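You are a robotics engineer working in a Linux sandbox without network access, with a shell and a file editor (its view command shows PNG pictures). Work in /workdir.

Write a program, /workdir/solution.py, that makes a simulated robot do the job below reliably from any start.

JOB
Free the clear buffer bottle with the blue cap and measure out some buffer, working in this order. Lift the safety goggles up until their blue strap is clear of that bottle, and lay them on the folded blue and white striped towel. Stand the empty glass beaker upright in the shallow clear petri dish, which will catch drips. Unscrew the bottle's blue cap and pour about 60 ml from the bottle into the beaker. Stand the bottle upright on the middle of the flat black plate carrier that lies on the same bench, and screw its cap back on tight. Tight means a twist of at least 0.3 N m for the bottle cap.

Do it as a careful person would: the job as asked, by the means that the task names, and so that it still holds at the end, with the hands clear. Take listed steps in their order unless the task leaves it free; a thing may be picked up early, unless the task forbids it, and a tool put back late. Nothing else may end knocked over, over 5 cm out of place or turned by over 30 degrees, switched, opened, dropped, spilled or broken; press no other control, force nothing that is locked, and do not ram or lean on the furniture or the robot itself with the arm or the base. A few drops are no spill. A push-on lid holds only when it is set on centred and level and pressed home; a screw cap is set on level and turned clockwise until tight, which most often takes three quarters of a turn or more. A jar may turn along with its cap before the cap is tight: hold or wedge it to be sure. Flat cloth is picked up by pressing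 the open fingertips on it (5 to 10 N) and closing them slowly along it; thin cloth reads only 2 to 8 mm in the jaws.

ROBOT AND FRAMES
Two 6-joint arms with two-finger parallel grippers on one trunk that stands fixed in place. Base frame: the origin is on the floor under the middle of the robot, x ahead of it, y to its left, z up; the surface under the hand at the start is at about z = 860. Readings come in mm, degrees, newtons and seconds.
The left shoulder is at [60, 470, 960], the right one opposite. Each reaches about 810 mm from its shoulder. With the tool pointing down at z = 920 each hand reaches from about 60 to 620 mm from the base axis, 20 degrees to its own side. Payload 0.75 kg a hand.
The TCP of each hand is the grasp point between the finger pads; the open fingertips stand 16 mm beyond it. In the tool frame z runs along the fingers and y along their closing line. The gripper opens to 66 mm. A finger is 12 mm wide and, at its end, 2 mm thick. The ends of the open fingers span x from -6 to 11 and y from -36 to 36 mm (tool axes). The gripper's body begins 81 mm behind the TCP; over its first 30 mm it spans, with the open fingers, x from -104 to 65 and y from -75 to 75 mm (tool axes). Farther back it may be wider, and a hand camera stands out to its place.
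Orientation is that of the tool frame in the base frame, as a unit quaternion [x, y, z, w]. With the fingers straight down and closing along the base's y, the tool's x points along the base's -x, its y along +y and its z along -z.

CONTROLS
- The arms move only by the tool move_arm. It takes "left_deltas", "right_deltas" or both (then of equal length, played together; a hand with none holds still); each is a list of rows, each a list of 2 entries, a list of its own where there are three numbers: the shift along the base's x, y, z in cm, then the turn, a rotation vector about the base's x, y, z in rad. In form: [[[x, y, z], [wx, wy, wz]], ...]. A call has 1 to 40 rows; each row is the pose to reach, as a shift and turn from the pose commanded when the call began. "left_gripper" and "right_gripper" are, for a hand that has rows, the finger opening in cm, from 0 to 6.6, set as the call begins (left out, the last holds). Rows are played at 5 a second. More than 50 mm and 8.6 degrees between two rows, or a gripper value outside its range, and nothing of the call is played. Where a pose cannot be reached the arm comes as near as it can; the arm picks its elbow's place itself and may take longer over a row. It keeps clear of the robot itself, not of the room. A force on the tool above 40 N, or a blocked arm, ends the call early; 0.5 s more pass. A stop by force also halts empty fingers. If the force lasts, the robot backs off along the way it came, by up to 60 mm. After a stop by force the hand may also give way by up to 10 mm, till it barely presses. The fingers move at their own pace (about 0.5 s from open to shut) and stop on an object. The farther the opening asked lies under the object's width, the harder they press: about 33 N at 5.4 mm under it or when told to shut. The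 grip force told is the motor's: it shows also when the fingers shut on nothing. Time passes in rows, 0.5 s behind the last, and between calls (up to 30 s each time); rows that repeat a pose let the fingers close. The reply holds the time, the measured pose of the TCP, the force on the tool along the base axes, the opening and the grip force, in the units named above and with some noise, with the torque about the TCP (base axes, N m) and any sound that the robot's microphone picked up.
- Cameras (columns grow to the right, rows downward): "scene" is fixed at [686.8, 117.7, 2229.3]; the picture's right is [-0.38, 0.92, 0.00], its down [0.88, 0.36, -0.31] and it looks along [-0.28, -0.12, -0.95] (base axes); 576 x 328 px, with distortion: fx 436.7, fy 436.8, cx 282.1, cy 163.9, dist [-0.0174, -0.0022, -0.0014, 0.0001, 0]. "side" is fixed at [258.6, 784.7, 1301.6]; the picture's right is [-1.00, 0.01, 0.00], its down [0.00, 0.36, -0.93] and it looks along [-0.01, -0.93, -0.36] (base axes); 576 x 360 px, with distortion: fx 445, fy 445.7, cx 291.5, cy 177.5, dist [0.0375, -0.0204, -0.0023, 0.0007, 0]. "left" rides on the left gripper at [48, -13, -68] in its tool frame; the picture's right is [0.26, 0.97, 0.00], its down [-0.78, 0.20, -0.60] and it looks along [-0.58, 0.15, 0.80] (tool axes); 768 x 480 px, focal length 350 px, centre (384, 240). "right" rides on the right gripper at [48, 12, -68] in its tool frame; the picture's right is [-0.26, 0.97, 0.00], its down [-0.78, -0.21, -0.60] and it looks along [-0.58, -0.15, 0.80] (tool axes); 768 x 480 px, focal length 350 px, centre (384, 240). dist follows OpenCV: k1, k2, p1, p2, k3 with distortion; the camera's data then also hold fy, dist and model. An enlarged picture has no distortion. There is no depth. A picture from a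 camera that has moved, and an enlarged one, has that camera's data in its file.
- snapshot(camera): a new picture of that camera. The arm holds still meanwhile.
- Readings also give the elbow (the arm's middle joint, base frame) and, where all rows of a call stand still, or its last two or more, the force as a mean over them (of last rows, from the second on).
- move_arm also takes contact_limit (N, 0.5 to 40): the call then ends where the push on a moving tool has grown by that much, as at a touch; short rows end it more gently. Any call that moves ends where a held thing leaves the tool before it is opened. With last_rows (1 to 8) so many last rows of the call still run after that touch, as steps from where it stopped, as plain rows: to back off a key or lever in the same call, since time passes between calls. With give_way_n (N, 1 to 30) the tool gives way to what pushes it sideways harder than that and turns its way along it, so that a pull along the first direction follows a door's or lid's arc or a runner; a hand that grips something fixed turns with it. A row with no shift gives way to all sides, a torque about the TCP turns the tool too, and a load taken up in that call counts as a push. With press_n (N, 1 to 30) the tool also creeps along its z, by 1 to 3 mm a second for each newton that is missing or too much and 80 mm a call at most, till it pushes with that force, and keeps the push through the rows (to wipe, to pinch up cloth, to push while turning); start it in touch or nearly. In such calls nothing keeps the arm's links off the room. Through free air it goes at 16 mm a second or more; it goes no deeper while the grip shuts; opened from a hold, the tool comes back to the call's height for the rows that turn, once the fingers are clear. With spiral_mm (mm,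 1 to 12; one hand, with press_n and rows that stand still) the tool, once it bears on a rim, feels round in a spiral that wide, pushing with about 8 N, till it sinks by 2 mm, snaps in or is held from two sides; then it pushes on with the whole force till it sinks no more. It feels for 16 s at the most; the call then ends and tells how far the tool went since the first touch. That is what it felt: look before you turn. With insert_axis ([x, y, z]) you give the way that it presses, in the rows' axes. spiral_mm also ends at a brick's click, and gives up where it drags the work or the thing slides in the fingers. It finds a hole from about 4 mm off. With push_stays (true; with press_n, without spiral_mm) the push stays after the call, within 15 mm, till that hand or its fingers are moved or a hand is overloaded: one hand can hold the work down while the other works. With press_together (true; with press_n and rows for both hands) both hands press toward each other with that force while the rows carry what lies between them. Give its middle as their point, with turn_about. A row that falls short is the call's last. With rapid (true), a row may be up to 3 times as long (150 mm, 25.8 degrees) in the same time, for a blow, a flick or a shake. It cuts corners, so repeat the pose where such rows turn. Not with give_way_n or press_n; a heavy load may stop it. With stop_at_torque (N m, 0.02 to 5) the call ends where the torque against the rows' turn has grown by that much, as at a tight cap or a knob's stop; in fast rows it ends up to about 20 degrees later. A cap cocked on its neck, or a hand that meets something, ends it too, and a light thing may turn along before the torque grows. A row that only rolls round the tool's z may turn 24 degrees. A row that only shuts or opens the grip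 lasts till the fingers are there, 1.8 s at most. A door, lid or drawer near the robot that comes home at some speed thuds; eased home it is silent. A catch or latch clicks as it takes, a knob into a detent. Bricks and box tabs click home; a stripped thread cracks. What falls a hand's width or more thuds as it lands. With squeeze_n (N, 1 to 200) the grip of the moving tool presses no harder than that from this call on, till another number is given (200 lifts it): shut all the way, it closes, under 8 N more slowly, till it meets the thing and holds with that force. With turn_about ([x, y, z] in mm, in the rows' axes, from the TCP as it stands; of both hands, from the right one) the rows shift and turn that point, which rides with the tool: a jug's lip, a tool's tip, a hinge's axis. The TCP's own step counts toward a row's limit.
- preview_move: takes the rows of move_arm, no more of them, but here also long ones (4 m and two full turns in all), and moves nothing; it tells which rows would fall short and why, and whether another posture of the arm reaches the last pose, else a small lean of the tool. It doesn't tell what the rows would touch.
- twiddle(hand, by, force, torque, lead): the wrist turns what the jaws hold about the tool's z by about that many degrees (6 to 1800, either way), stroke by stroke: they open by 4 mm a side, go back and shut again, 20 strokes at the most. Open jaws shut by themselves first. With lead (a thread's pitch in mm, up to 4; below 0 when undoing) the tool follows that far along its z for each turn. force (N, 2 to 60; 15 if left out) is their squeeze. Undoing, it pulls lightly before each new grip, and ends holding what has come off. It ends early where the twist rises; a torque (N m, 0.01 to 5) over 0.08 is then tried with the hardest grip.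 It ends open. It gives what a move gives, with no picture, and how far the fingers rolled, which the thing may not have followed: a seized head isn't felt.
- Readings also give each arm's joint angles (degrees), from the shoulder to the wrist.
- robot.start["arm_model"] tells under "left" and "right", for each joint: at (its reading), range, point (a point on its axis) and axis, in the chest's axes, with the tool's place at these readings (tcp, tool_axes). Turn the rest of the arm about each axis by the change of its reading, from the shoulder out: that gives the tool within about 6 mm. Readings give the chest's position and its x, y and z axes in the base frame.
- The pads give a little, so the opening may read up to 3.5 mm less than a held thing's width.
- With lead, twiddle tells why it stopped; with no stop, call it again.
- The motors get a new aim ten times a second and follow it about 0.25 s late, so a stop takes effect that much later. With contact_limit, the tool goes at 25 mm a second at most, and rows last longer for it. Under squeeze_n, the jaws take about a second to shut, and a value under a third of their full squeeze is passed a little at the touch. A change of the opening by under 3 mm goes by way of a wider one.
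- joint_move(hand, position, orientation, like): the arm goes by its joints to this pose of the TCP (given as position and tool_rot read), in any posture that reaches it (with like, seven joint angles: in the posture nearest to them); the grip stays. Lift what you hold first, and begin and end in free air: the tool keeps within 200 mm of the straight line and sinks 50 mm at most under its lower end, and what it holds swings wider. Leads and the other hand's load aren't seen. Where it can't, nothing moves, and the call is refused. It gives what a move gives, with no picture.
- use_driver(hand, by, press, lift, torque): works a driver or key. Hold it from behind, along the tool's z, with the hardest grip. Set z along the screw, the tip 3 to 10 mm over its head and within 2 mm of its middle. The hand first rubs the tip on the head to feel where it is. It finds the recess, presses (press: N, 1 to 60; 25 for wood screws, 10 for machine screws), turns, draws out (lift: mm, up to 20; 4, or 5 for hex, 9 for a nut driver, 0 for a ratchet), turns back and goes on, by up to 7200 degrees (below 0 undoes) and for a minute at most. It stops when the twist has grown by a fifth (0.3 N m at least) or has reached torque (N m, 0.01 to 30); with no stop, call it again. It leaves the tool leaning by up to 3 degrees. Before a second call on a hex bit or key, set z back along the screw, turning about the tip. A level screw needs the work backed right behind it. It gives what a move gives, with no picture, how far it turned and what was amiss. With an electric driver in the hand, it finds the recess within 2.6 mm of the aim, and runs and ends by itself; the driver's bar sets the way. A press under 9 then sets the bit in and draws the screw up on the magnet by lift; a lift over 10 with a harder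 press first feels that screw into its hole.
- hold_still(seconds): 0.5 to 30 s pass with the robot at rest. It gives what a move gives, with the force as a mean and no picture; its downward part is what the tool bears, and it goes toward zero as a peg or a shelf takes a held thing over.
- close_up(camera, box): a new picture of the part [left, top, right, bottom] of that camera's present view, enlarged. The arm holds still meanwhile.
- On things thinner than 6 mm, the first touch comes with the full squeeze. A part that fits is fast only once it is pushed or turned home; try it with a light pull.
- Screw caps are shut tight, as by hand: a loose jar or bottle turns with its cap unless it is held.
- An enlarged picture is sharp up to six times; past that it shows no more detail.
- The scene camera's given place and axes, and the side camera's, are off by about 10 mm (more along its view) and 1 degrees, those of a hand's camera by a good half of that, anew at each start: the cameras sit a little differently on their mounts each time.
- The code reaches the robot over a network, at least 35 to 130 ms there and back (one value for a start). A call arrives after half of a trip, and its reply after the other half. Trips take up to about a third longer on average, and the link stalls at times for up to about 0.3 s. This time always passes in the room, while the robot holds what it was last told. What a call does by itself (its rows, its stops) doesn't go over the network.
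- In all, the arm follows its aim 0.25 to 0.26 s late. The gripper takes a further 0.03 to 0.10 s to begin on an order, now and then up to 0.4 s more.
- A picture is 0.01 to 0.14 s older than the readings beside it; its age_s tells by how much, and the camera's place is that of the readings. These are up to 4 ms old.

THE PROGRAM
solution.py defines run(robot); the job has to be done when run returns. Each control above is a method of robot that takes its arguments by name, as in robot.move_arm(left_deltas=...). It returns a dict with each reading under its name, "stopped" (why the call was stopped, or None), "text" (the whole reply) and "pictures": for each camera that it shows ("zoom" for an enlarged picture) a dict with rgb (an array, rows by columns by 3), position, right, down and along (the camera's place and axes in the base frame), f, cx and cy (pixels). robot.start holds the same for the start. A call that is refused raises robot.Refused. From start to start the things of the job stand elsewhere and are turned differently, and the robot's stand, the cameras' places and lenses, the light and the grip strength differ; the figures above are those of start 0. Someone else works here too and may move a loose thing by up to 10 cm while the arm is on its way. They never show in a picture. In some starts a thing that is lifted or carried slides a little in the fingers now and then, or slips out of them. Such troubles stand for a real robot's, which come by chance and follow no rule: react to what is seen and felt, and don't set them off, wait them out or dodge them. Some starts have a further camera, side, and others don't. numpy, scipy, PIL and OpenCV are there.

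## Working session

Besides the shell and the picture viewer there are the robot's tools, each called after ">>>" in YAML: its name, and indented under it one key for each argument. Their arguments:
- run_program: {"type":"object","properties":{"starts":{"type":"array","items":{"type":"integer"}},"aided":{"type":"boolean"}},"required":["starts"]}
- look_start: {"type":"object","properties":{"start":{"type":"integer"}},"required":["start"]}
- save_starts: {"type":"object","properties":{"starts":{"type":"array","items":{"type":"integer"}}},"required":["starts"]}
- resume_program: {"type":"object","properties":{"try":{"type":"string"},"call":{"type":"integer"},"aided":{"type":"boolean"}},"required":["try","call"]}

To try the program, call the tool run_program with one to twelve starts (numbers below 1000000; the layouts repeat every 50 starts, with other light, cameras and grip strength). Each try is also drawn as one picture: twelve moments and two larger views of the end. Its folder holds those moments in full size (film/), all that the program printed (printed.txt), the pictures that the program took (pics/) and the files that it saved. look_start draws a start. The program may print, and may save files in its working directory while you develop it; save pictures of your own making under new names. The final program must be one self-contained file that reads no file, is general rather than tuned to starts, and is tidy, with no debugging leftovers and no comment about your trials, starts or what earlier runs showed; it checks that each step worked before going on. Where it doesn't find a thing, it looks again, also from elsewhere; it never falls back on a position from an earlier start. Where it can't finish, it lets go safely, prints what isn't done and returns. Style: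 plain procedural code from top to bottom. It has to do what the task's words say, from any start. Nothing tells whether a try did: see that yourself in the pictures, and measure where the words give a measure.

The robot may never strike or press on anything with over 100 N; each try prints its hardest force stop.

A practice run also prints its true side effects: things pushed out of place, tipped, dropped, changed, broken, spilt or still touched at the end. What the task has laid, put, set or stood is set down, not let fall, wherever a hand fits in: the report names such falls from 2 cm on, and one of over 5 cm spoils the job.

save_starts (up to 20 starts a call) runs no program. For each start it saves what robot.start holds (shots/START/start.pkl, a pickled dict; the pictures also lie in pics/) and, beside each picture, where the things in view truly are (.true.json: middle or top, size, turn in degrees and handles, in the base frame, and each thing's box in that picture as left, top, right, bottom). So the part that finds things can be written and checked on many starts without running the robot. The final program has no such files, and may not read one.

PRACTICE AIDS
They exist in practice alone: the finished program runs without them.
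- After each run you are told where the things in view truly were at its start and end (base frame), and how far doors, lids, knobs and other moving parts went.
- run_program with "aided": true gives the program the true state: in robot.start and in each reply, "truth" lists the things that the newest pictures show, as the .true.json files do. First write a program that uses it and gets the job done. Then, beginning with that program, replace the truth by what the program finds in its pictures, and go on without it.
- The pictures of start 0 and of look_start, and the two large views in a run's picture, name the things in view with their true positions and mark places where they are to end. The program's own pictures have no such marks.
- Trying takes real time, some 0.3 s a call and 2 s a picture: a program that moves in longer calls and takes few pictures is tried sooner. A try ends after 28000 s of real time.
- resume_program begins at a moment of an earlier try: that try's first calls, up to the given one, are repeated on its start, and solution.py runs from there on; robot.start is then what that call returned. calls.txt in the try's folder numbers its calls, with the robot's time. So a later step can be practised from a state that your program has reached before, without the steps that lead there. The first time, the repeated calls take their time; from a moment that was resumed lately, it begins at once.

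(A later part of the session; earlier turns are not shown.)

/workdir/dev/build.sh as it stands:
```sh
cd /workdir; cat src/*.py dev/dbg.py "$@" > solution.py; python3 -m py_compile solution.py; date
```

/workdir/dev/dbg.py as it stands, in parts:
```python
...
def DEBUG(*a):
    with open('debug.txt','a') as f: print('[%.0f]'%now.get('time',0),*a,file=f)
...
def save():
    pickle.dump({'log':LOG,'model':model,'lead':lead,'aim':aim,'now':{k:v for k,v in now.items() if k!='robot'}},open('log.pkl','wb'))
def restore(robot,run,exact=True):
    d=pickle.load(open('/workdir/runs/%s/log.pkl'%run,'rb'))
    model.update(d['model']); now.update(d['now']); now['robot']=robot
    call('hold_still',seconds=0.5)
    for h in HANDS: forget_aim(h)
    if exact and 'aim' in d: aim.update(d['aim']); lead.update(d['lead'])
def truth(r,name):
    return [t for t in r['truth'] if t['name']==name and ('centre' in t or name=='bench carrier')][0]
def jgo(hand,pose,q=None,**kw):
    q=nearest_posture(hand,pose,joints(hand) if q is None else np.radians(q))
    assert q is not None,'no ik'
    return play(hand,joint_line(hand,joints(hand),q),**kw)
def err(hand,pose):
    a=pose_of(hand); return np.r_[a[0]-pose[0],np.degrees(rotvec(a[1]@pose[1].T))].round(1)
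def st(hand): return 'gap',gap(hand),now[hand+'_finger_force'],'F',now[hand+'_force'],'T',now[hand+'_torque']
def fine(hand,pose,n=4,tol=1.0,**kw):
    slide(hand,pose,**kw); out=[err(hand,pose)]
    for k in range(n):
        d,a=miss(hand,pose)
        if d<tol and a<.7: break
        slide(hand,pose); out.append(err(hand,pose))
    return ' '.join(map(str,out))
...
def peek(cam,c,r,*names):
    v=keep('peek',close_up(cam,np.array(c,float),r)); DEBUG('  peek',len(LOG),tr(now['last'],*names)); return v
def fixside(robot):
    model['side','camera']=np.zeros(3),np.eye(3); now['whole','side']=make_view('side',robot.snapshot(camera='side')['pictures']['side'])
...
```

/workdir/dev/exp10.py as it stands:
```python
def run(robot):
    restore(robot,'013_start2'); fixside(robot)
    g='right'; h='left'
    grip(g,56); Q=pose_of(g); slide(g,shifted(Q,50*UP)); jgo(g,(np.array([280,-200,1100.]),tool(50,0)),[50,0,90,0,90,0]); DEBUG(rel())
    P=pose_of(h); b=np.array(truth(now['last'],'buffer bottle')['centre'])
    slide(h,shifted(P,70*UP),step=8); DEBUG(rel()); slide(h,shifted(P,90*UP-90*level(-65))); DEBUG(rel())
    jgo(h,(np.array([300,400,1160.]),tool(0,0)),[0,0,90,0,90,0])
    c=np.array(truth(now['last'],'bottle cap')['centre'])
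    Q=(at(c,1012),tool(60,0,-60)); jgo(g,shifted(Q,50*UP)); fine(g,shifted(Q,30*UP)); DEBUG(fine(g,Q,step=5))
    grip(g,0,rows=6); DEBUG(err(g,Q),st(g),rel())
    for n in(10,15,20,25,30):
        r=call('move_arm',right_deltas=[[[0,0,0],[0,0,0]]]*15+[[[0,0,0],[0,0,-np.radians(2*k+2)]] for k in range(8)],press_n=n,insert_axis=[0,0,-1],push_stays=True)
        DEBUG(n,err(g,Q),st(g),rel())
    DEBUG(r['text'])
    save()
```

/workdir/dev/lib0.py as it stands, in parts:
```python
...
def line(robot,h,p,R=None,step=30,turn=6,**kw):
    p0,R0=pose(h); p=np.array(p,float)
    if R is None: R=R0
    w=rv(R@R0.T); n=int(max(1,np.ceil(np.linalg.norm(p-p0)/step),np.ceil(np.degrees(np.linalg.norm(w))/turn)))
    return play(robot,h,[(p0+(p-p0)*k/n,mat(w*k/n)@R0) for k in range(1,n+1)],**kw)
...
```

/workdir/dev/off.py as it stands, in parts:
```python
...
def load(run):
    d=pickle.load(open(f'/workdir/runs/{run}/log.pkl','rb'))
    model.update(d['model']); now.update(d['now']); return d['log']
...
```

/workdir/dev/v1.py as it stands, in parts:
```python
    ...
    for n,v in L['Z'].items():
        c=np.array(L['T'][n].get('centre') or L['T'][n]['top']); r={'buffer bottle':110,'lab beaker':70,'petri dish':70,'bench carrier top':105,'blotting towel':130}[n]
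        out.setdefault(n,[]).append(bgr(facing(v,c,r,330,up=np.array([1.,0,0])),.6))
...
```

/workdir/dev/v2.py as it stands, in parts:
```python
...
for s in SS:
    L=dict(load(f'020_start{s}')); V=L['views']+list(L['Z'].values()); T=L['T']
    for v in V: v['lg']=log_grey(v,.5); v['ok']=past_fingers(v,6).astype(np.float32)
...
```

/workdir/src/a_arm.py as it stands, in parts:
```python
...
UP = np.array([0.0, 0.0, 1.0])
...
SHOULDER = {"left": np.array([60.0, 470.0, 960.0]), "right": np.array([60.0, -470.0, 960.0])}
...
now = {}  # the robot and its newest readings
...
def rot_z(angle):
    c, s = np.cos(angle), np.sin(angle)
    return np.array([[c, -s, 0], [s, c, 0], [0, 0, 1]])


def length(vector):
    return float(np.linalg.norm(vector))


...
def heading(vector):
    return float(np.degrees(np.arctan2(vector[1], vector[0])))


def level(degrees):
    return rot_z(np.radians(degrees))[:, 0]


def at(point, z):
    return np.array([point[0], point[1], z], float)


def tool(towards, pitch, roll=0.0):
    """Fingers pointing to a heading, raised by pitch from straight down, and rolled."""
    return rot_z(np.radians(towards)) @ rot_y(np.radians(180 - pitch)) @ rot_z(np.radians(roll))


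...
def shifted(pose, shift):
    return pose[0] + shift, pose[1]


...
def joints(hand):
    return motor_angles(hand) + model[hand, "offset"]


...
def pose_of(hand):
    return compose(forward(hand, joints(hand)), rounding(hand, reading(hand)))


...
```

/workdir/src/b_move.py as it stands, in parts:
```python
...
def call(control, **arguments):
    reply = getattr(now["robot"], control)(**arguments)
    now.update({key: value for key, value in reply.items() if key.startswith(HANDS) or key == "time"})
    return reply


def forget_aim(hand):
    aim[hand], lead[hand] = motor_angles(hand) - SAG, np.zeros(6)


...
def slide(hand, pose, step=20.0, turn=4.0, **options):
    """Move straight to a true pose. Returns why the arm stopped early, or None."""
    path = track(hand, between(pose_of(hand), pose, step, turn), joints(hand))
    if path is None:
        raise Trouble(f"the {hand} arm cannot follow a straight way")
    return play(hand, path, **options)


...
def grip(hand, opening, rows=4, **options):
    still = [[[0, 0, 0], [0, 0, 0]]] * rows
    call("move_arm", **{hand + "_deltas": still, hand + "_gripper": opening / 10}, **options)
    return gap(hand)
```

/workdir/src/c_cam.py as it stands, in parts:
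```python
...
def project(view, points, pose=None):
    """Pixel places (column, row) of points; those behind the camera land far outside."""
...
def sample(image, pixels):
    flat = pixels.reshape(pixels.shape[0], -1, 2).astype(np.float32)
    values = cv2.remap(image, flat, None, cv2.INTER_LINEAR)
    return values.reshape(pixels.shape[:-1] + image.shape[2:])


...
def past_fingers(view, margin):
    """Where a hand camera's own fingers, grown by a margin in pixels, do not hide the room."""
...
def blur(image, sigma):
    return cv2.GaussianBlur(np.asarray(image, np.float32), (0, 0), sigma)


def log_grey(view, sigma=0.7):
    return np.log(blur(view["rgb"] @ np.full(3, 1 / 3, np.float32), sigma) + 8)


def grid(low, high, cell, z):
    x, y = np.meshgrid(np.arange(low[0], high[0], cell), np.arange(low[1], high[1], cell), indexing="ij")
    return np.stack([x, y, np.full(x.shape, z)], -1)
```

View /workdir/pics/m.png

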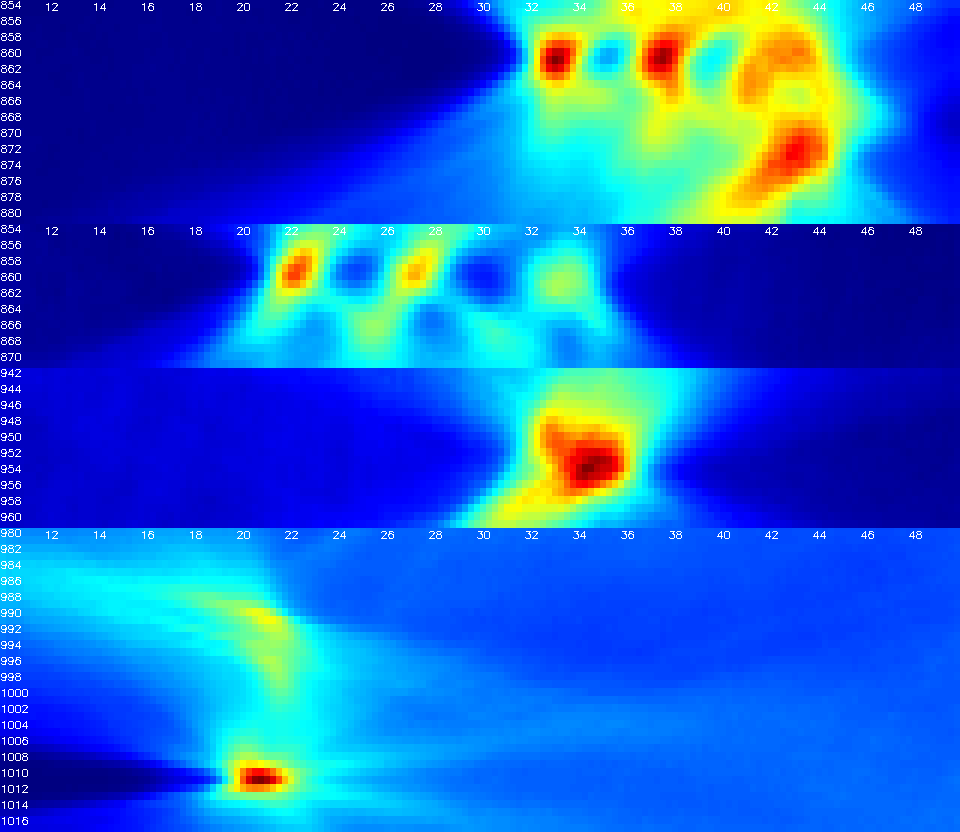

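```bash
cd /workdir && cat > dev/v3.py <<'E'
from dev.v1 import *
acc=[]; gog=[]
for s in SS:
    L=dict(load(f'020_start{s}')); T=L['T']; v=L['Z']['bench carrier top']; t=T['bench carrier top']; R=rot_z(np.radians(t['yaw'])); c=np.array(t['top'])
    G=grid([-80,-100],[80,100],.25,0.)
    im=sample(log_grey(v,.5),project(v,c+G@R.T)); b=blur(im,6)-blur(im,24)
    # the two screws
    p=[np.array(np.unravel_index((b*m).argmax(),b.shape)) for m in((G[...,0]<0)*(abs(G[...,0])<40)*(abs(G[...,1]+48)<16),(G[...,0]>0)*(abs(G[...,0])<40)*(abs(G[...,1]+48)<16))]
    q=[]
    for a in p:
        w=np.maximum(im[a[0]-28:a[0]+29,a[1]-28:a[1]+29]-np.median(im[a[0]-28:a[0]+29,a[1]-28:a[1]+29])-.15,0); q.append((G[a[0]-28:a[0]+29,a[1]-28:a[1]+29]*w[...,None]).sum((0,1))/w.sum())
    m=(q[0]+q[1])/2; d=q[1]-q[0]; R2=rot_z(np.arctan2(d[1],d[0])); print(s,m,length(d),heading(d),R@(m-[0,-49,0]))
    P=c+((G-[0,-49,0])@R2.T+m)@R.T
    im=sample(log_grey(v,.5),project(v,P)); acc.append(np.hypot(*np.gradient(im))**.5)
A=np.mean(acc,0); im=cv2.cvtColor((np.clip(A/A.max()*1.2,0,1)*255).astype(np.uint8),8); im=cv2.resize(im,None,fx=1.5,fy=1.5)
for x in range(-80,80,10): cv2.putText(im,str(x),(0,int((x+80)*6)+4),0,.4,(0,255,255)); cv2.line(im,(30,int((x+80)*6)),(45,int((x+80)*6)),(0,255,255))
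for y in range(-100,100,10): cv2.putText(im,str(y),(int((y+100)*6)-10,12),0,.4,(0,255,255)); cv2.line(im,(int((y+100)*6),15),(int((y+100)*6),30),(0,255,255))
cv2.imwrite('pics/m.png',im)
def pk(p,o): return [round(o+i*.25,1) for i in range(2,len(p)-2) if p[i]==p[max(0,i-5):i+6].max() and p[i]>np.median(p)*1.5]
print('x mid',pk(A[:,360:440].mean(1),-80),'y mid',pk(A[280:360].mean(0),-100),'x guide',pk(A[:,560:620].mean(1),-80))
E
python3 -m dev.v3
```

```text
0 [ -5.42 -56.88   0.  ] 49.92515640361133 0.6607595469677682 [-7.48  5.95  0.  ]
1 [  0.73 -54.5    0.  ] 49.92702613675297 -0.1716821355710111 [-5.46 -1.01  0.  ]
4 [ -2.92 -46.09   0.  ] 49.94095621093265 0.016236823257535418 [3.7  1.81 0.  ]
7 [ -1.79 -50.31   0.  ] 49.98009128564087 0.33872678305737325 [2.19 0.36 0.  ]
9 [  0.85 -45.91   0.  ] 50.035161995747 0.8825487093530855 [1.01 3.04 0.  ]
12 [  0.07 -48.47   0.  ] 50.00519548788067 -0.2056715988101629 [-0.    0.53  0.  ]
15 [ -2.77 -50.38   0.  ] 50.05244324842005 -0.2820345383700907 [2.29 2.09 0.  ]
22 [ -5.18 -46.47   0.  ] 50.000816926636595 -0.8536361103394683 [ 3.3  -4.72  0.  ]
28 [ -2.51 -53.27   0.  ] 50.047713307656046 0.4303234422908062 [ 4.85 -0.98  0.  ]
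29 [ -2.62 -56.83   0.  ] 49.958274589950676 0.032822011666586354 [7.73 2.89 0.  ]
36 [  6.91 -45.45   0.  ] 50.007224104771545 0.91187833171252 [7.69 1.11 0.  ]
38 [  0.89 -51.25   0.  ] 49.90846898279804 0.30475345053968383 [-1.78 -1.64  0.  ]
x mid [-78.5, -75.8, -73.8, -65.0, -61.2, -44.8, 44.8, 61.5, 66.0, 68.5, 71.5, 74.0, 78.0] y mid [-97.2, -86.2, -83.8, -78.8, -65.0, 66.5, 90.0, 92.2, 98.2] x guide [-64.8, -61.2, -52.0, -50.2, -46.2, -44.5, 41.8, 44.5, 46.8, 50.8, 52.2, 55.0, 61.5, 66.0, 68.5]
```

View /workdir/pics/m.png

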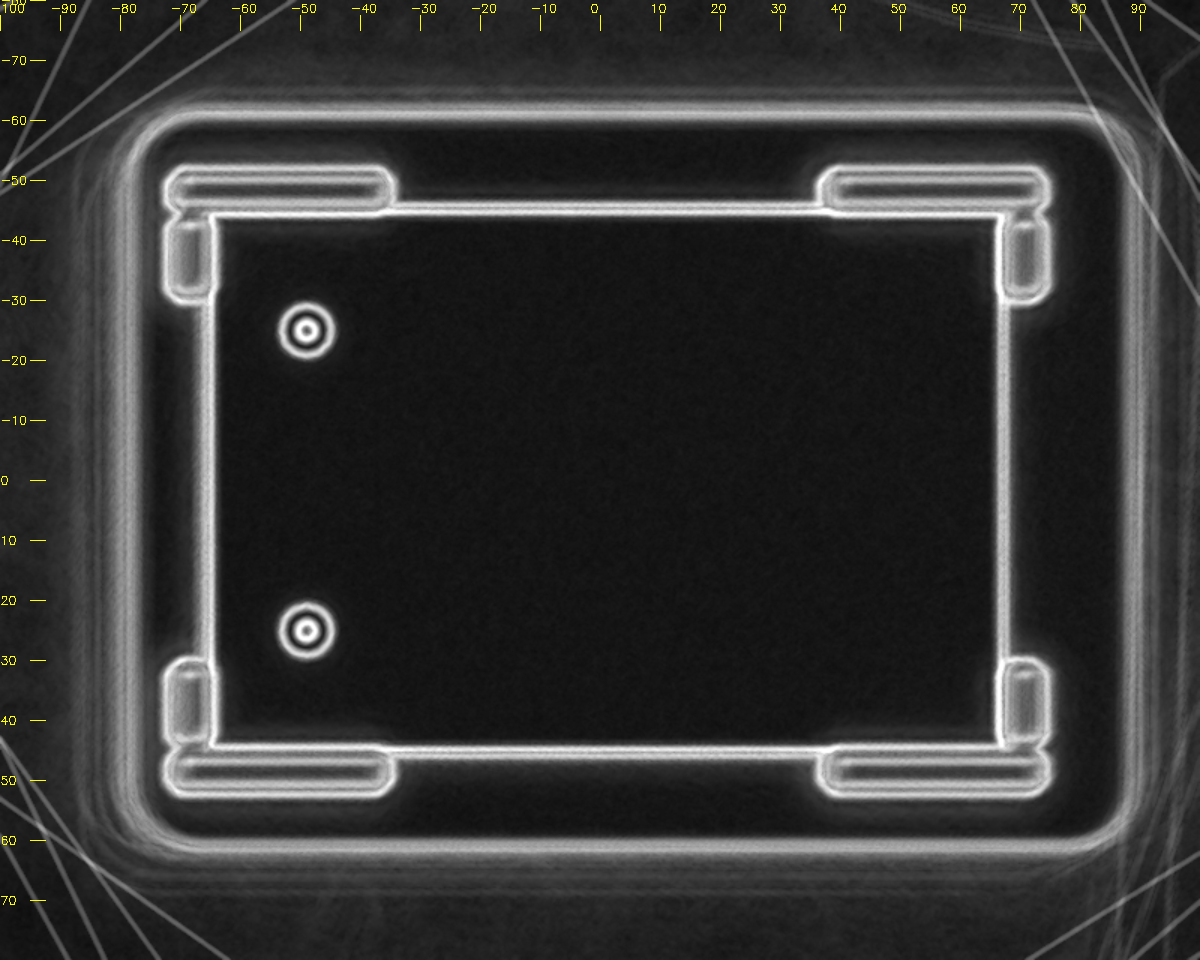

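```bash
cd /workdir && cat > dev/v4.py <<'E'
from dev.v1 import *
OFF={0:(-8,4.5),1:(-4,-1),4:(3.5,1),7:(1.5,-1),9:(-1,3.5),12:(0,1),15:(2.5,1),22:(5,-3.5),28:(4.5,-1.5),29:(6,1.5),36:(5,1),38:(-1,-.5)}
zs=np.arange(858,942,2.); G=grid([-105,-95],[85,95],1.,0.); A=np.zeros((len(zs),)+G.shape[:2]); N=A*0+1e-3; B=A*0
for s in SS:
    L=dict(load(f'020_start{s}')); T=L['T']; c=np.array(T['buffer bottle']['centre'][:2])+OFF[s]
    for v in L['views']+[L['Z']['buffer bottle']]*3:
        if length(at(c,900)-v['pose'][0])/v['f']>1.2: continue
        lg=log_grey(v,.6); ok=past_fingers(v,6).astype(np.float32); e=np.hypot(*np.gradient(lg))**.5
        r=v['rgb'].astype(np.float32); bl=np.clip(((r[...,2]-r[...,0])/(r[...,2]+r[...,0]+20)-.08)*8,0,1)
        for k,z in enumerate(zs):
            px=project(v,G+at(c,z)); m=sample(ok,px); A[k]+=sample(e,px)*m; N[k]+=m; B[k]+=sample(bl,px)*m
A/=N; B/=N; ims=[]
for M in(A,B):
    M=(M+M[:,:,::-1][:,:,np.r_[0,0:189]])/2
    mx=M.max(0); w=np.clip((mx-np.percentile(mx,55))/(np.percentile(mx,99)-np.percentile(mx,55)),0,1)
    im=(cv2.applyColorMap((M.argmax(0)*255/len(zs)).astype(np.uint8),cv2.COLORMAP_JET)*w[...,None]).astype(np.uint8); im=cv2.resize(im,None,fx=3.5,fy=3.5,interpolation=0)
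    for x in range(-100,85,20): cv2.putText(im,str(x),(0,int((x+105)*3.5)+4),0,.4,(255,255,255))
    for y in range(-80,95,20): cv2.putText(im,str(y),(int((y+95)*3.5)-10,12),0,.4,(255,255,255))
    ims.append(im)
cv2.imwrite('pics/m.png',np.hstack(ims))
from scipy.ndimage import map_coordinates as mc, maximum_filter as mf
for a in range(0,181,15):
    rs=np.arange(45,100,.5); d=level(a); 
    def cut(M): return np.mean([[mc(M[k],[rs*d[0]+105,sg*rs*d[1]+95],order=1) for k in range(len(zs))] for sg in(1,-1)],0)
    C=cut(A); pk=np.argwhere((C==mf(C,(3,9)))); pk=sorted(pk,key=lambda p:-C[tuple(p)])[:3]; Cb=cut(B); b=np.unravel_index(Cb.argmax(),Cb.shape)
    print(a,[(round(rs[j]*d[0]),round(rs[j]*d[1]),int(zs[k]),round(C[k,j],2)) for k,j in pk],'blue',(rs[b[1]]*d[:2]).round(1),zs[b[0]],Cb.max().round(2))
E
python3 -m dev.v4 | sed 's/np.float64//g'
```

```text
0 [(68, 0, 878, (0.47)), (68, 0, 858, (0.38)), (67, 0, 868, (0.35))] blue [68.  0.] 870.0 0.88
15 [(67, 18, 878, (0.44)), (67, 18, 858, (0.35)), (68, 18, 866, (0.34))] blue [67.1 18. ] 872.0 0.82
30 [(63, 36, 880, (0.4)), (63, 36, 862, (0.33)), (64, 37, 868, (0.31))] blue [63.2 36.5] 872.0 0.81
45 [(55, 55, 884, (0.38)), (54, 54, 866, (0.3)), (45, 45, 900, (0.18))] blue [54.4 54.4] 878.0 0.74
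60 [(40, 70, 890, (0.39)), (41, 70, 870, (0.34)), (41, 71, 880, (0.31))] blue [40.3 69.7] 884.0 0.78
75 [(21, 79, 896, (0.4)), (21, 79, 876, (0.36)), (21, 77, 866, (0.21))] blue [21.2 79.2] 892.0 0.78
90 [(0, 79, 902, (0.41)), (0, 80, 882, (0.39)), (0, 81, 892, (0.28))] blue [ 0. 80.] 896.0 0.83
105 [(-20, 73, 916, (0.26)), (-20, 73, 874, (0.23)), (-18, 67, 904, (0.21))] blue [-17.2  64.2] 914.0 0.17
120 [(-32, 55, 930, (0.3)), (-32, 55, 864, (0.26)), (-32, 56, 858, (0.24))] blue [-22.7  39.4] 930.0 0.15
135 [(-65, 65, 922, (0.29)), (-40, 40, 932, (0.28)), (-40, 40, 862, (0.25))] blue [-31.8  31.8] 920.0 0.11
150 [(-78, 45, 930, (0.34)), (-45, 26, 934, (0.28)), (-78, 45, 862, (0.27))] blue [-39.8  23. ] 902.0 0.09
165 [(-87, 23, 932, (0.39)), (-48, 13, 934, (0.29)), (-86, 23, 872, (0.26))] blue [-43.5  11.6] 892.0 0.07
180 [(-90, 0, 932, (0.4)), (-49, 0, 934, (0.29)), (-89, 0, 880, (0.29))] blue [-52.   0.] 884.0 0.06
```

View /workdir/pics/m.png

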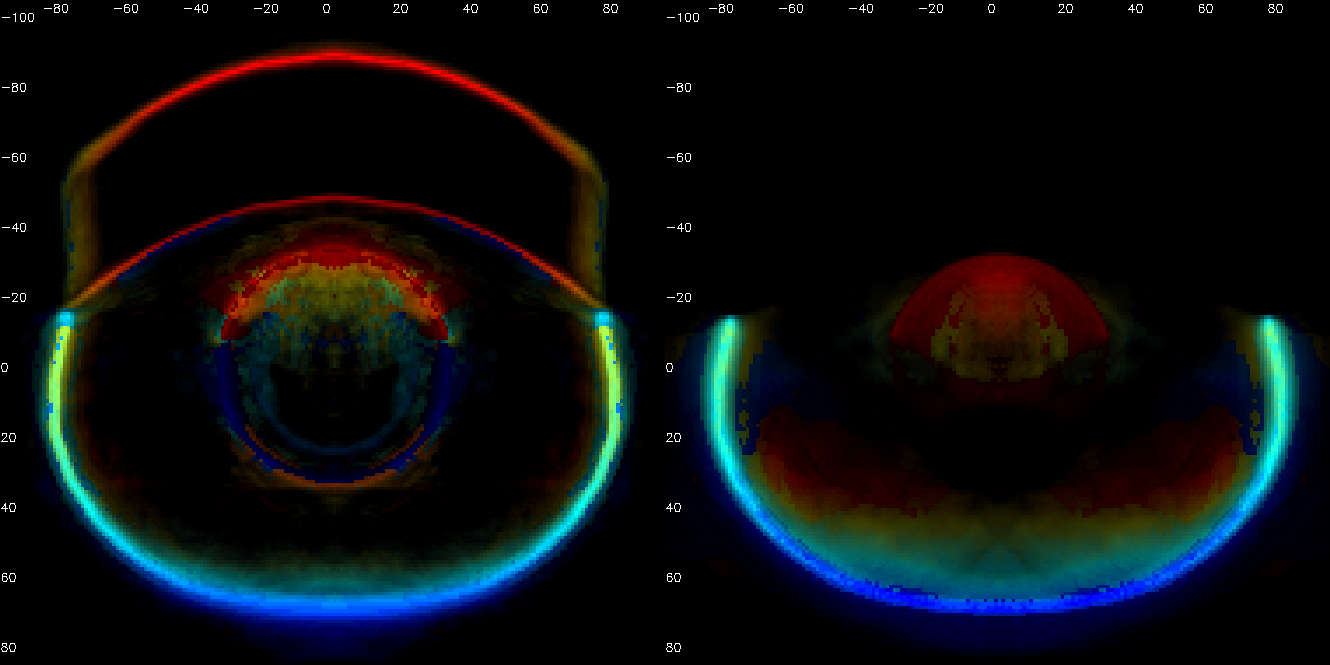

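```bash
cd /workdir && cat dev/exp11.py; cut -c1-250 runs/017_start22/debug.txt | tail -22; tail -3 runs/020_start22/calls.txt
```

```text
def run(robot):
    restore(robot,'006_start22'); fixside(robot)
    g='right'; jgo('left',(np.array([230,400,1200.]),tool(-20,0))); call('snapshot',camera='side')
    c=np.array([425,-100,1003.]); top=np.array([595,-315,884.])
    hd=heading(c-SHOULDER[g]); R=tool(hd,45); Q=(c-R@[3,0,8],R)
    grip(g,60,rows=2); jgo(g,shifted(Q,60*UP-40*R[:,2]),[0,0,90,0,90,0]); fine(g,shifted(Q,-40*R[:,2]),n=1); DEBUG(fine(g,Q,step=6,n=1))
    grip(g,0,rows=6); DEBUG(st(g),rel())
    slide(g,shifted(Q,110*UP),step=12)
    hd=heading(top-SHOULDER[g]); R=tool(hd,45); Q=(at(top,1027)-R@[3,0,8],R)
    jgo(g,shifted(Q,85*UP)); fine(g,shifted(Q,15*UP),n=1); DEBUG(fine(g,shifted(Q,-4*UP),step=4,n=0),rel())
    grip(g,60); slide(g,shifted(Q,40*UP)); call('snapshot',camera='right'); c=np.array(truth(now['last'],'bottle cap')['centre']); DEBUG(rel())
    R=tool(hd,14); Q=(c-R@[2,0,10],R); slide(g,shifted(Q,25*UP-10*level(hd))); DEBUG(fine(g,Q,step=5,n=1),np.degrees(joints(g)))
    grip(g,0,rows=6); DEBUG(err(g,Q),st(g),rel()); peek('side',at(c,960),100); call('snapshot',camera='right')
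    Q=pose_of(g); a=0; K=np.array([130,180,450,45,120,20.])
    for n in(0,0,5,10,15,20,25,28):
        for d in(0,8,8):
            a+=d; T=turned(Q,c,-UP*np.radians(a*(1))); q=nearest_posture(g,T,joints(g))
            push=jac(g,q).T@[0,0,-n,0,0,0]/K
            path=joint_line(g,joints(g),q,5,2); bias0=globals().setdefault('bias0',aim[g]-joints(g)-lead[g])
            aim0=aim[g].copy(); tgt=q+bias0+push+np.clip(12*(q-joints(g)),-FRICTION,FRICTION)*0
            ps=[forward(g,aim0+(tgt-aim0)*(k+1)/6) for k in range(6)]; o=forward(g,aim0)
            r=call('move_arm',right_deltas=[[((p[0]-o[0])/10).tolist(),rotvec(p[1]@o[1].T).tolist()] for p in ps]); aim[g]=tgt
            DEBUG(n,a,err(g,T),np.degrees(aim[g]-joints(g)-bias0),st(g)[3:],rel())
            if r['stopped']: return
    save()
[84] [ 0.8 -1.5 -1.8  0.1  0.1 -0. ] [-1.2  0.2  0.8  0.3  0.1 -0.2]
[86] ('gap', 41.3, 33.0, 'F', [1.6, 2.4, -0.9], 'T', [-0.02, -0.02, -0.02]) cap-b [-3.  3. 69.] 0 tilt 3 3 b [420.0, -95.0, 936.0] -90
[95] [-0.6 -1.7  5.5  0.3 -0.6 -0.5] cap-b [ 0.  5. 70.] 0 tilt 4 4 b [593.0, -312.0, 959.0] -119
[98] cap-b [ 0.  0. 69.] 0 tilt 0 0 b [594.0, -317.0, 958.0] -119
[103] [-0.1 -1.  14.6  0.  -1.7  0.1] [ 1.2 -3.4 14.5  0.2 -2.  -0.3] [15.77 31.07 48.05 -0.31 85.04 -0.29]
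[105] [ 0.9 -7.7 14.5  0.1 -1.6 -0.8] ('gap', 38.3, 32.4, 'F', [-18.7, -8.2, 11.3], 'T', [-0.38, -0.39, -0.01]) cap-b [ 2.  1. 70.] 0 tilt 2 1 b [595.0, -315.0, 958.0] -119
[105]   peek 1 []
[107] 0 0 [-0.1  0.4  0.2  0.1 -0.2  0. ] [-0.06  0.06 -0.18 -0.1   0.26  0.06] ('F', [17.7, 1.8, 25.9], 'T', [-0.46, 0.38, -0.03]) cap-b [ 2.  1. 70.] 0 tilt 2 1 b [595.0, -315.0, 958.0] -119
[109] 0 8 [-0.8  3.7  0.3  0.2 -0.1  0.6] [-0.27 -0.04 -0.12 -0.28  0.23  0.31] ('F', [3.3, -1.5, 17.8], 'T', [-0.02, 0.05, 0.08]) cap-b [ 1.  1. 70.] 0 tilt 1 1 b [594.0, -312.0, 958.0] -127
[111] 0 16 [-2.   6.2 -0.1  0.4 -0.1  0.8] [-0.48  0.23 -0.58 -0.51  0.5   0.21] ('F', [0.1, -1.9, 15.1], 'T', [0.13, -0.19, 0.16]) cap-b [ 0.  0. 70.] 0 tilt 0 0 b [593.0, -309.0, 958.0] -134
[113] 0 16 [-2.1  6.3 -0.1  0.4 -0.1  0.7] [-0.58  0.23 -0.58 -0.41  0.5   0.01] ('F', [-1.5, -3.2, 13.0], 'T', [0.09, -0.11, 0.1]) cap-b [ 0.  0. 69.] 359 tilt 0 0 b [593.0, -309.0, 958.0] -134
[115] 0 24 [-2.   6.1 -0.1  0.6  0.   1.1] [-0.43  0.08 -0.19 -0.7   0.28  0.61] ('F', [-4.1, -3.2, 11.5], 'T', [0.0, 0.02, 0.22]) cap-b [ 0.  0. 69.] 0 tilt 0 0 b [592.0, -309.0, 958.0] -142
[116] 0 32 [-1.7  5.4 -0.1  0.6  0.1  1.2] [-0.32  0.12 -0.27 -0.82  0.36  0.72] ('F', [-10.1, -5.5, 9.3], 'T', [0.04, -0.16, 0.26]) cap-b [ 0.  0. 69.] 0 tilt 0 0 b [591.0, -310.0, 958.0] -150
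[118] 5 32 [-1.9  5.7 -0.2  0.4  0.   0.8] [-0.42  0.99 -0.16 -0.32  0.46  0.32] ('F', [-4.9, -3.5, 17.5], 'T', [-0.15, 0.25, 0.02]) cap-b [ 0.  0. 69.] 0 tilt 0 0 b [591.0, -310.0, 958.0] -150
[120] 5 40 [-2.4  5.2 -0.2  0.6  0.2  1.4] [-0.28  1.35 -0.59 -0.59  0.7   0.82] ('F', [-16.3, -8.4, 11.0], 'T', [0.13, -0.2, 0.27]) cap-b [ 0.  0. 69.] 359 tilt 0 0 b [589.0, -310.0, 958.0] -157
[122] 5 48 [-2.1  5.9 -0.2  0.7  0.3  1.6] [-0.23  1.07 -0.09 -0.75  0.25  1.14] ('F', [-24.6, -10.9, 7.0], 'T', [0.18, -0.25, 0.29]) cap-b [ 0.  0. 69.] 0 tilt 0 0 b [588.0, -309.0, 958.0] -165
[124] STOP move_arm stopped in row 6 (right hand): the force on the tool passed its limit at 40 N (the readings are from after the stop); the commanded pose is now the measured one
[124] 10 48 [-2.   5.2  1.9  0.4 -0.   0.9] [-0.33  1.94  0.51 -0.08  0.13  0.54] ('F', [-11.6, -4.5, -5.0], 'T', [0.13, -0.24, 0.05]) cap-b [ 1.  1. 69.] 0 tilt 1 1 b [590.0, -308.0, 959.0] -166
57 69.0 s close_up
58 69.0 s close_up
59 69.1 s close_up
```

```bash
cd /workdir && cat dev/exp10.py | tail -12; cut -c1-220 runs/016_start22/debug.txt | tail -12; cut -c1-200 runs/015_start22/debug.txt | tail -12
cat > dev/exp15.py <<'E'
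def car():
    call('snapshot',camera='scene'); t=truth(now['last'],'bench carrier'); return t['top'],t['yaw']
def run(robot):
    restore(robot,'020_start22'); fixside(robot)
    g='right'; top=np.array([598,-320,884.])
    hd=heading(top-SHOULDER[g])+10; R=tool(hd,45); tip=top-30*level(hd); Q=(tip-R@[8,0,16],R)
    grip(g,66,rows=2); jgo(g,shifted(Q,200*UP),[0,0,90,0,90,0]); DEBUG(fine(g,shifted(Q,30*UP),n=0),np.degrees(joints(g))); DEBUG(fine(g,shifted(Q,12*UP),n=0,step=5)); DEBUG(fine(g,shifted(Q,0*UP),n=0,step=3),st(g),car())
    def press(d,n,N):
        a=pose_of(g); rows=[[(np.array(d)*k/n/10).tolist(),[0,0,0]] for k in range(1,n+1)]
        r=call('move_arm',right_deltas=rows,press_n=N,insert_axis=[0,0,-1]); DEBUG(d,N,err(g,a),err(g,Q)[2],st(g),car(),[l for l in r['text'].split('\n') if not l.startswith(('left','right','chest','time'))])
    press([0,0,0],8,5); press([0,40,0],10,5); press([0,40,0],10,5); press([0,40,0],10,10); peek('side',top+[0,120,0],130); press([30,0,0],10,10); press([-30,0,0],10,10); press([0,-120,0],24,10)
    forget_aim(g); slide(g,shifted(pose_of(g),40*UP),step=6); DEBUG(car())
    save()
E
bash dev/build.sh dev/exp15.py
```

```text
    grip(g,56); Q=pose_of(g); slide(g,shifted(Q,50*UP)); jgo(g,(np.array([280,-200,1100.]),tool(50,0)),[50,0,90,0,90,0]); DEBUG(rel())
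    P=pose_of(h); b=np.array(truth(now['last'],'buffer bottle')['centre'])
    slide(h,shifted(P,70*UP),step=8); DEBUG(rel()); slide(h,shifted(P,90*UP-90*level(-65))); DEBUG(rel())
    jgo(h,(np.array([300,400,1160.]),tool(0,0)),[0,0,90,0,90,0])
    c=np.array(truth(now['last'],'bottle cap')['centre'])
    Q=(at(c,1012),tool(60,0,-60)); jgo(g,shifted(Q,50*UP)); fine(g,shifted(Q,30*UP)); DEBUG(fine(g,Q,step=5))
    grip(g,0,rows=6); DEBUG(err(g,Q),st(g),rel())
    for n in(10,15,20,25,30):
        r=call('move_arm',right_deltas=[[[0,0,0],[0,0,0]]]*15+[[[0,0,0],[0,0,-np.radians(2*k+2)]] for k in range(8)],press_n=n,insert_axis=[0,0,-1],push_stays=True)
        DEBUG(n,err(g,Q),st(g),rel())
    DEBUG(r['text'])
    save()
[69]   peek 1 []
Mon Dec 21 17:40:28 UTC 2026cut: runs/016_start22/debug.txt: No such file or directory
```

>>> resume_program:
  try: "020_start22"
  call: 59
  aided: true

```text
start 22: the program ran to its end; ended at 105 s after 25 calls; force stops 0; side effects: bench carrier was pushed out of place; picture: runs/021_start22/film.png
truly, at the start (base frame, mm): safety goggles middle [415.0, -100.0, 897.0], turned -90.0 degrees; blotting towel top [366.0, -398.0, 876.0], turned 55.0 degrees; lab beaker middle [343.0, 169.0, 907.0], turned 93.0 degrees; petri dish top [485.0, 106.0, 864.0], turned -3.0 degrees; buffer bottle middle [425.0, -100.0, 934.0], turned -90.0 degrees; bench carrier top [595.0, -315.0, 884.0], turned 151.0 degrees; bottle cap middle [425.0, -100.0, 1003.0], turned -90.0 degrees; petri dish middle [485.0, 106.0, 867.0], turned -3.0 degrees; blotting towel middle [366.0, -398.0, 868.0], turned 55.0 degrees
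truly, at the end (base frame, mm): safety goggles middle [415.0, -100.0, 897.0], turned -90.0 degrees; blotting towel top [366.0, -398.0, 876.0], turned 55.0 degrees; lab beaker middle [343.0, 169.0, 907.0], turned 93.0 degrees; petri dish top [485.0, 106.0, 864.0], turned -3.0 degrees; buffer bottle middle [425.0, -100.0, 934.0], turned -90.0 degrees; bench carrier top [593.0, -418.0, 884.0], turned 151.0 degrees; plate carrier middle [591.0, -423.0, 875.0], turned 151.0 degrees; bench plate reader read key middle [721.0, -434.0, 945.0], slid to -0.0 (shut 0.0, open 3.0); blotting towel middle [366.0, -398.0, 868.0], turned 55.0 degrees; bench plate reader open key middle [721.0, -428.0, 1042.0], slid to -0.0 (shut 0.0, open 3.0); bench plate reader tray middle [825.0, -278.0, 924.0], slid to 0.0 (shut 0.0, open 190.0); bottle cap middle [425.0, -100.0, 1003.0], turned -90.0 degrees; plate lid middle [620.0, 20.0, 872.0], turned -6.0 degrees; microplate middle [620.0, 20.0, 867.0], turned -6.0 degrees; incubator door middle [778.0, -677.0, 1034.0], turned to 0.0 degrees (shut 0.0, open 115.0); teaching block middle [600.0, -760.0, 877.0], turned -82.0 degrees
truly, parts that move: dispenser wash key slides from 0 (shut) to 3 (open) mm: -0 at the start, -0 to -0 on the way, -0 at the end; dispenser fill key slides from 0 (shut) to 3 (open) mm: -0 at the start, -0 to -0 on the way, -0 at the end; barcode scan key slides from 0 (shut) to 3 (open) mm: -0 at the start, -0 to -0 on the way, -0 at the end; bench plate reader open key slides from 0 (shut) to 3 (open) mm: -0 at the start, -0 to -0 on the way, -0 at the end; bench plate reader read key slides from 0 (shut) to 3 (open) mm: -0 at the start, -0 to -0 on the way, -0 at the end; bench plate reader tray slides from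 0 (shut) to 190 (open) mm: 0 at the start, 0 to 0 on the way, 0 at the end; incubator door turns from 0 (shut) to 115 (open) degrees: 0 at the start, 0 to 0 on the way, 0 at the end
```

```bash
cd /workdir && cut -c1-420 runs/021_start22/debug.txt; ls runs/021_start22/pics
```

```text
[78] [ 0.1 -3.8  1.5 -0.2 -0.2 -0.3] [ 10.59  14.35 108.74  38.98  16.46 -48.42]
[79] [-0.7  1.2  0.8 -0.  -0.   0.2]
[81] [-0.5  0.5  1.1 -0.  -0.2  0. ] ('gap', 66.0, 0.1, 'F', [1.9, 0.5, 6.8], 'T', [0.12, 0.27, 0.34]) ([595.0, -315.0, 884.0], 151.0)
[84] [0, 0, 0] 5 [ 2.4 -0.4  0.1  0.3 -0.7 -0.5] 1.2 ('gap', 66.1, 0.1, 'F', [-2.0, -0.4, 8.7], 'T', [0.08, 0.17, 0.24]) ([596.0, -315.0, 884.0], 151.0) []
[86] [0, 40, 0] 5 [-1.7 36.3 -0.5 -0.6 -0.2  0.3] 0.7 ('gap', 66.1, 0.0, 'F', [-11.4, -4.8, 8.1], 'T', [-0.12, 0.07, 0.14]) ([596.0, -315.0, 884.0], 151.0) []
[89] [0, 40, 0] 5 [ 1.  40.6  0.1  0.2 -0.1  0.2] 0.8 ('gap', 66.1, 0.2, 'F', [-10.7, -6.2, 8.2], 'T', [-0.26, 0.1, 0.04]) ([596.0, -315.0, 884.0], 151.0) []
[91] [0, 40, 0] 10 [ 5.8 36.3 -0.6  0.5 -1.2 -0. ] 0.2 ('gap', 66.1, 0.2, 'F', [-13.9, -12.0, 14.2], 'T', [-0.24, -0.51, -0.2]) ([598.0, -312.0, 884.0], 150.0) []
[91]   peek 1 []
[94] [30, 0, 0] 10 [27.7  9.2  0.1  0.1 -0.6  0.8] 0.2 ('gap', 66.1, 0.1, 'F', [-12.6, -4.9, 11.7], 'T', [-0.23, -0.62, -0.01]) ([614.0, -301.0, 884.0], 146.0) []
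[97] [-30, 0, 0] 10 [-22.   -2.7  -0.3  -0.4  -0.9   0.3] -0.1 ('gap', 66.1, 0.0, 'F', [17.8, 7.6, 14.0], 'T', [-0.54, 0.01, 0.18]) ([604.0, -302.0, 884.0], 148.0) []
[102] [0, -120, 0] 10 [  -3.1 -101.4   -1.3   -0.7   -1.2    1.7] -1.4 ('gap', 65.1, 0.1, 'F', [11.6, 13.6, 16.2], 'T', [-0.93, -0.76, -0.12]) ([604.0, -401.0, 884.0], 149.0) []
[104] MISS right (43.24070284939981, 5.779521535243911) [ 12.8   15.37 108.04  51.18  12.83 -62.82] 04, 0.098, 0.37]
right_force: [0.9, 2.2, -3.4]
right_torque: [-0.18, -0.34, -0.16]
right_finger_gap: 65.9
right_finger_force: 0.1
right_joint angles: [11.7, 17.7, 0.0, 110.3, 53.0, 13.3, -60.0]
right_elbow: [206.7, -441.0, 1225.9]
right joints allow a turn about the tool's z of: [230.0, -120.0]
chest position: [0.2, 0.1, 959.8]
chest axes: [[1.0, 0.0, 0.0], [0.0, 1.0, -0.0001], [0.0, 0.0001, 1.0]]
[104] ([593.0, -418.0, 884.0], 151.0)
071_zoom.json
071_zoom.png
073_side.json
073_side.png
081_scene.json
081_scene.png
083_scene.json
083_scene.png
085_scene.json
085_scene.png
087_scene.json
087_scene.png
089_scene.json
089_scene.png
090_zoom.json
090_zoom.png
092_scene.json
092_scene.png
094_scene.json
094_scene.png
097_scene.json
097_scene.png
099_scene.json
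099_scene.png
```

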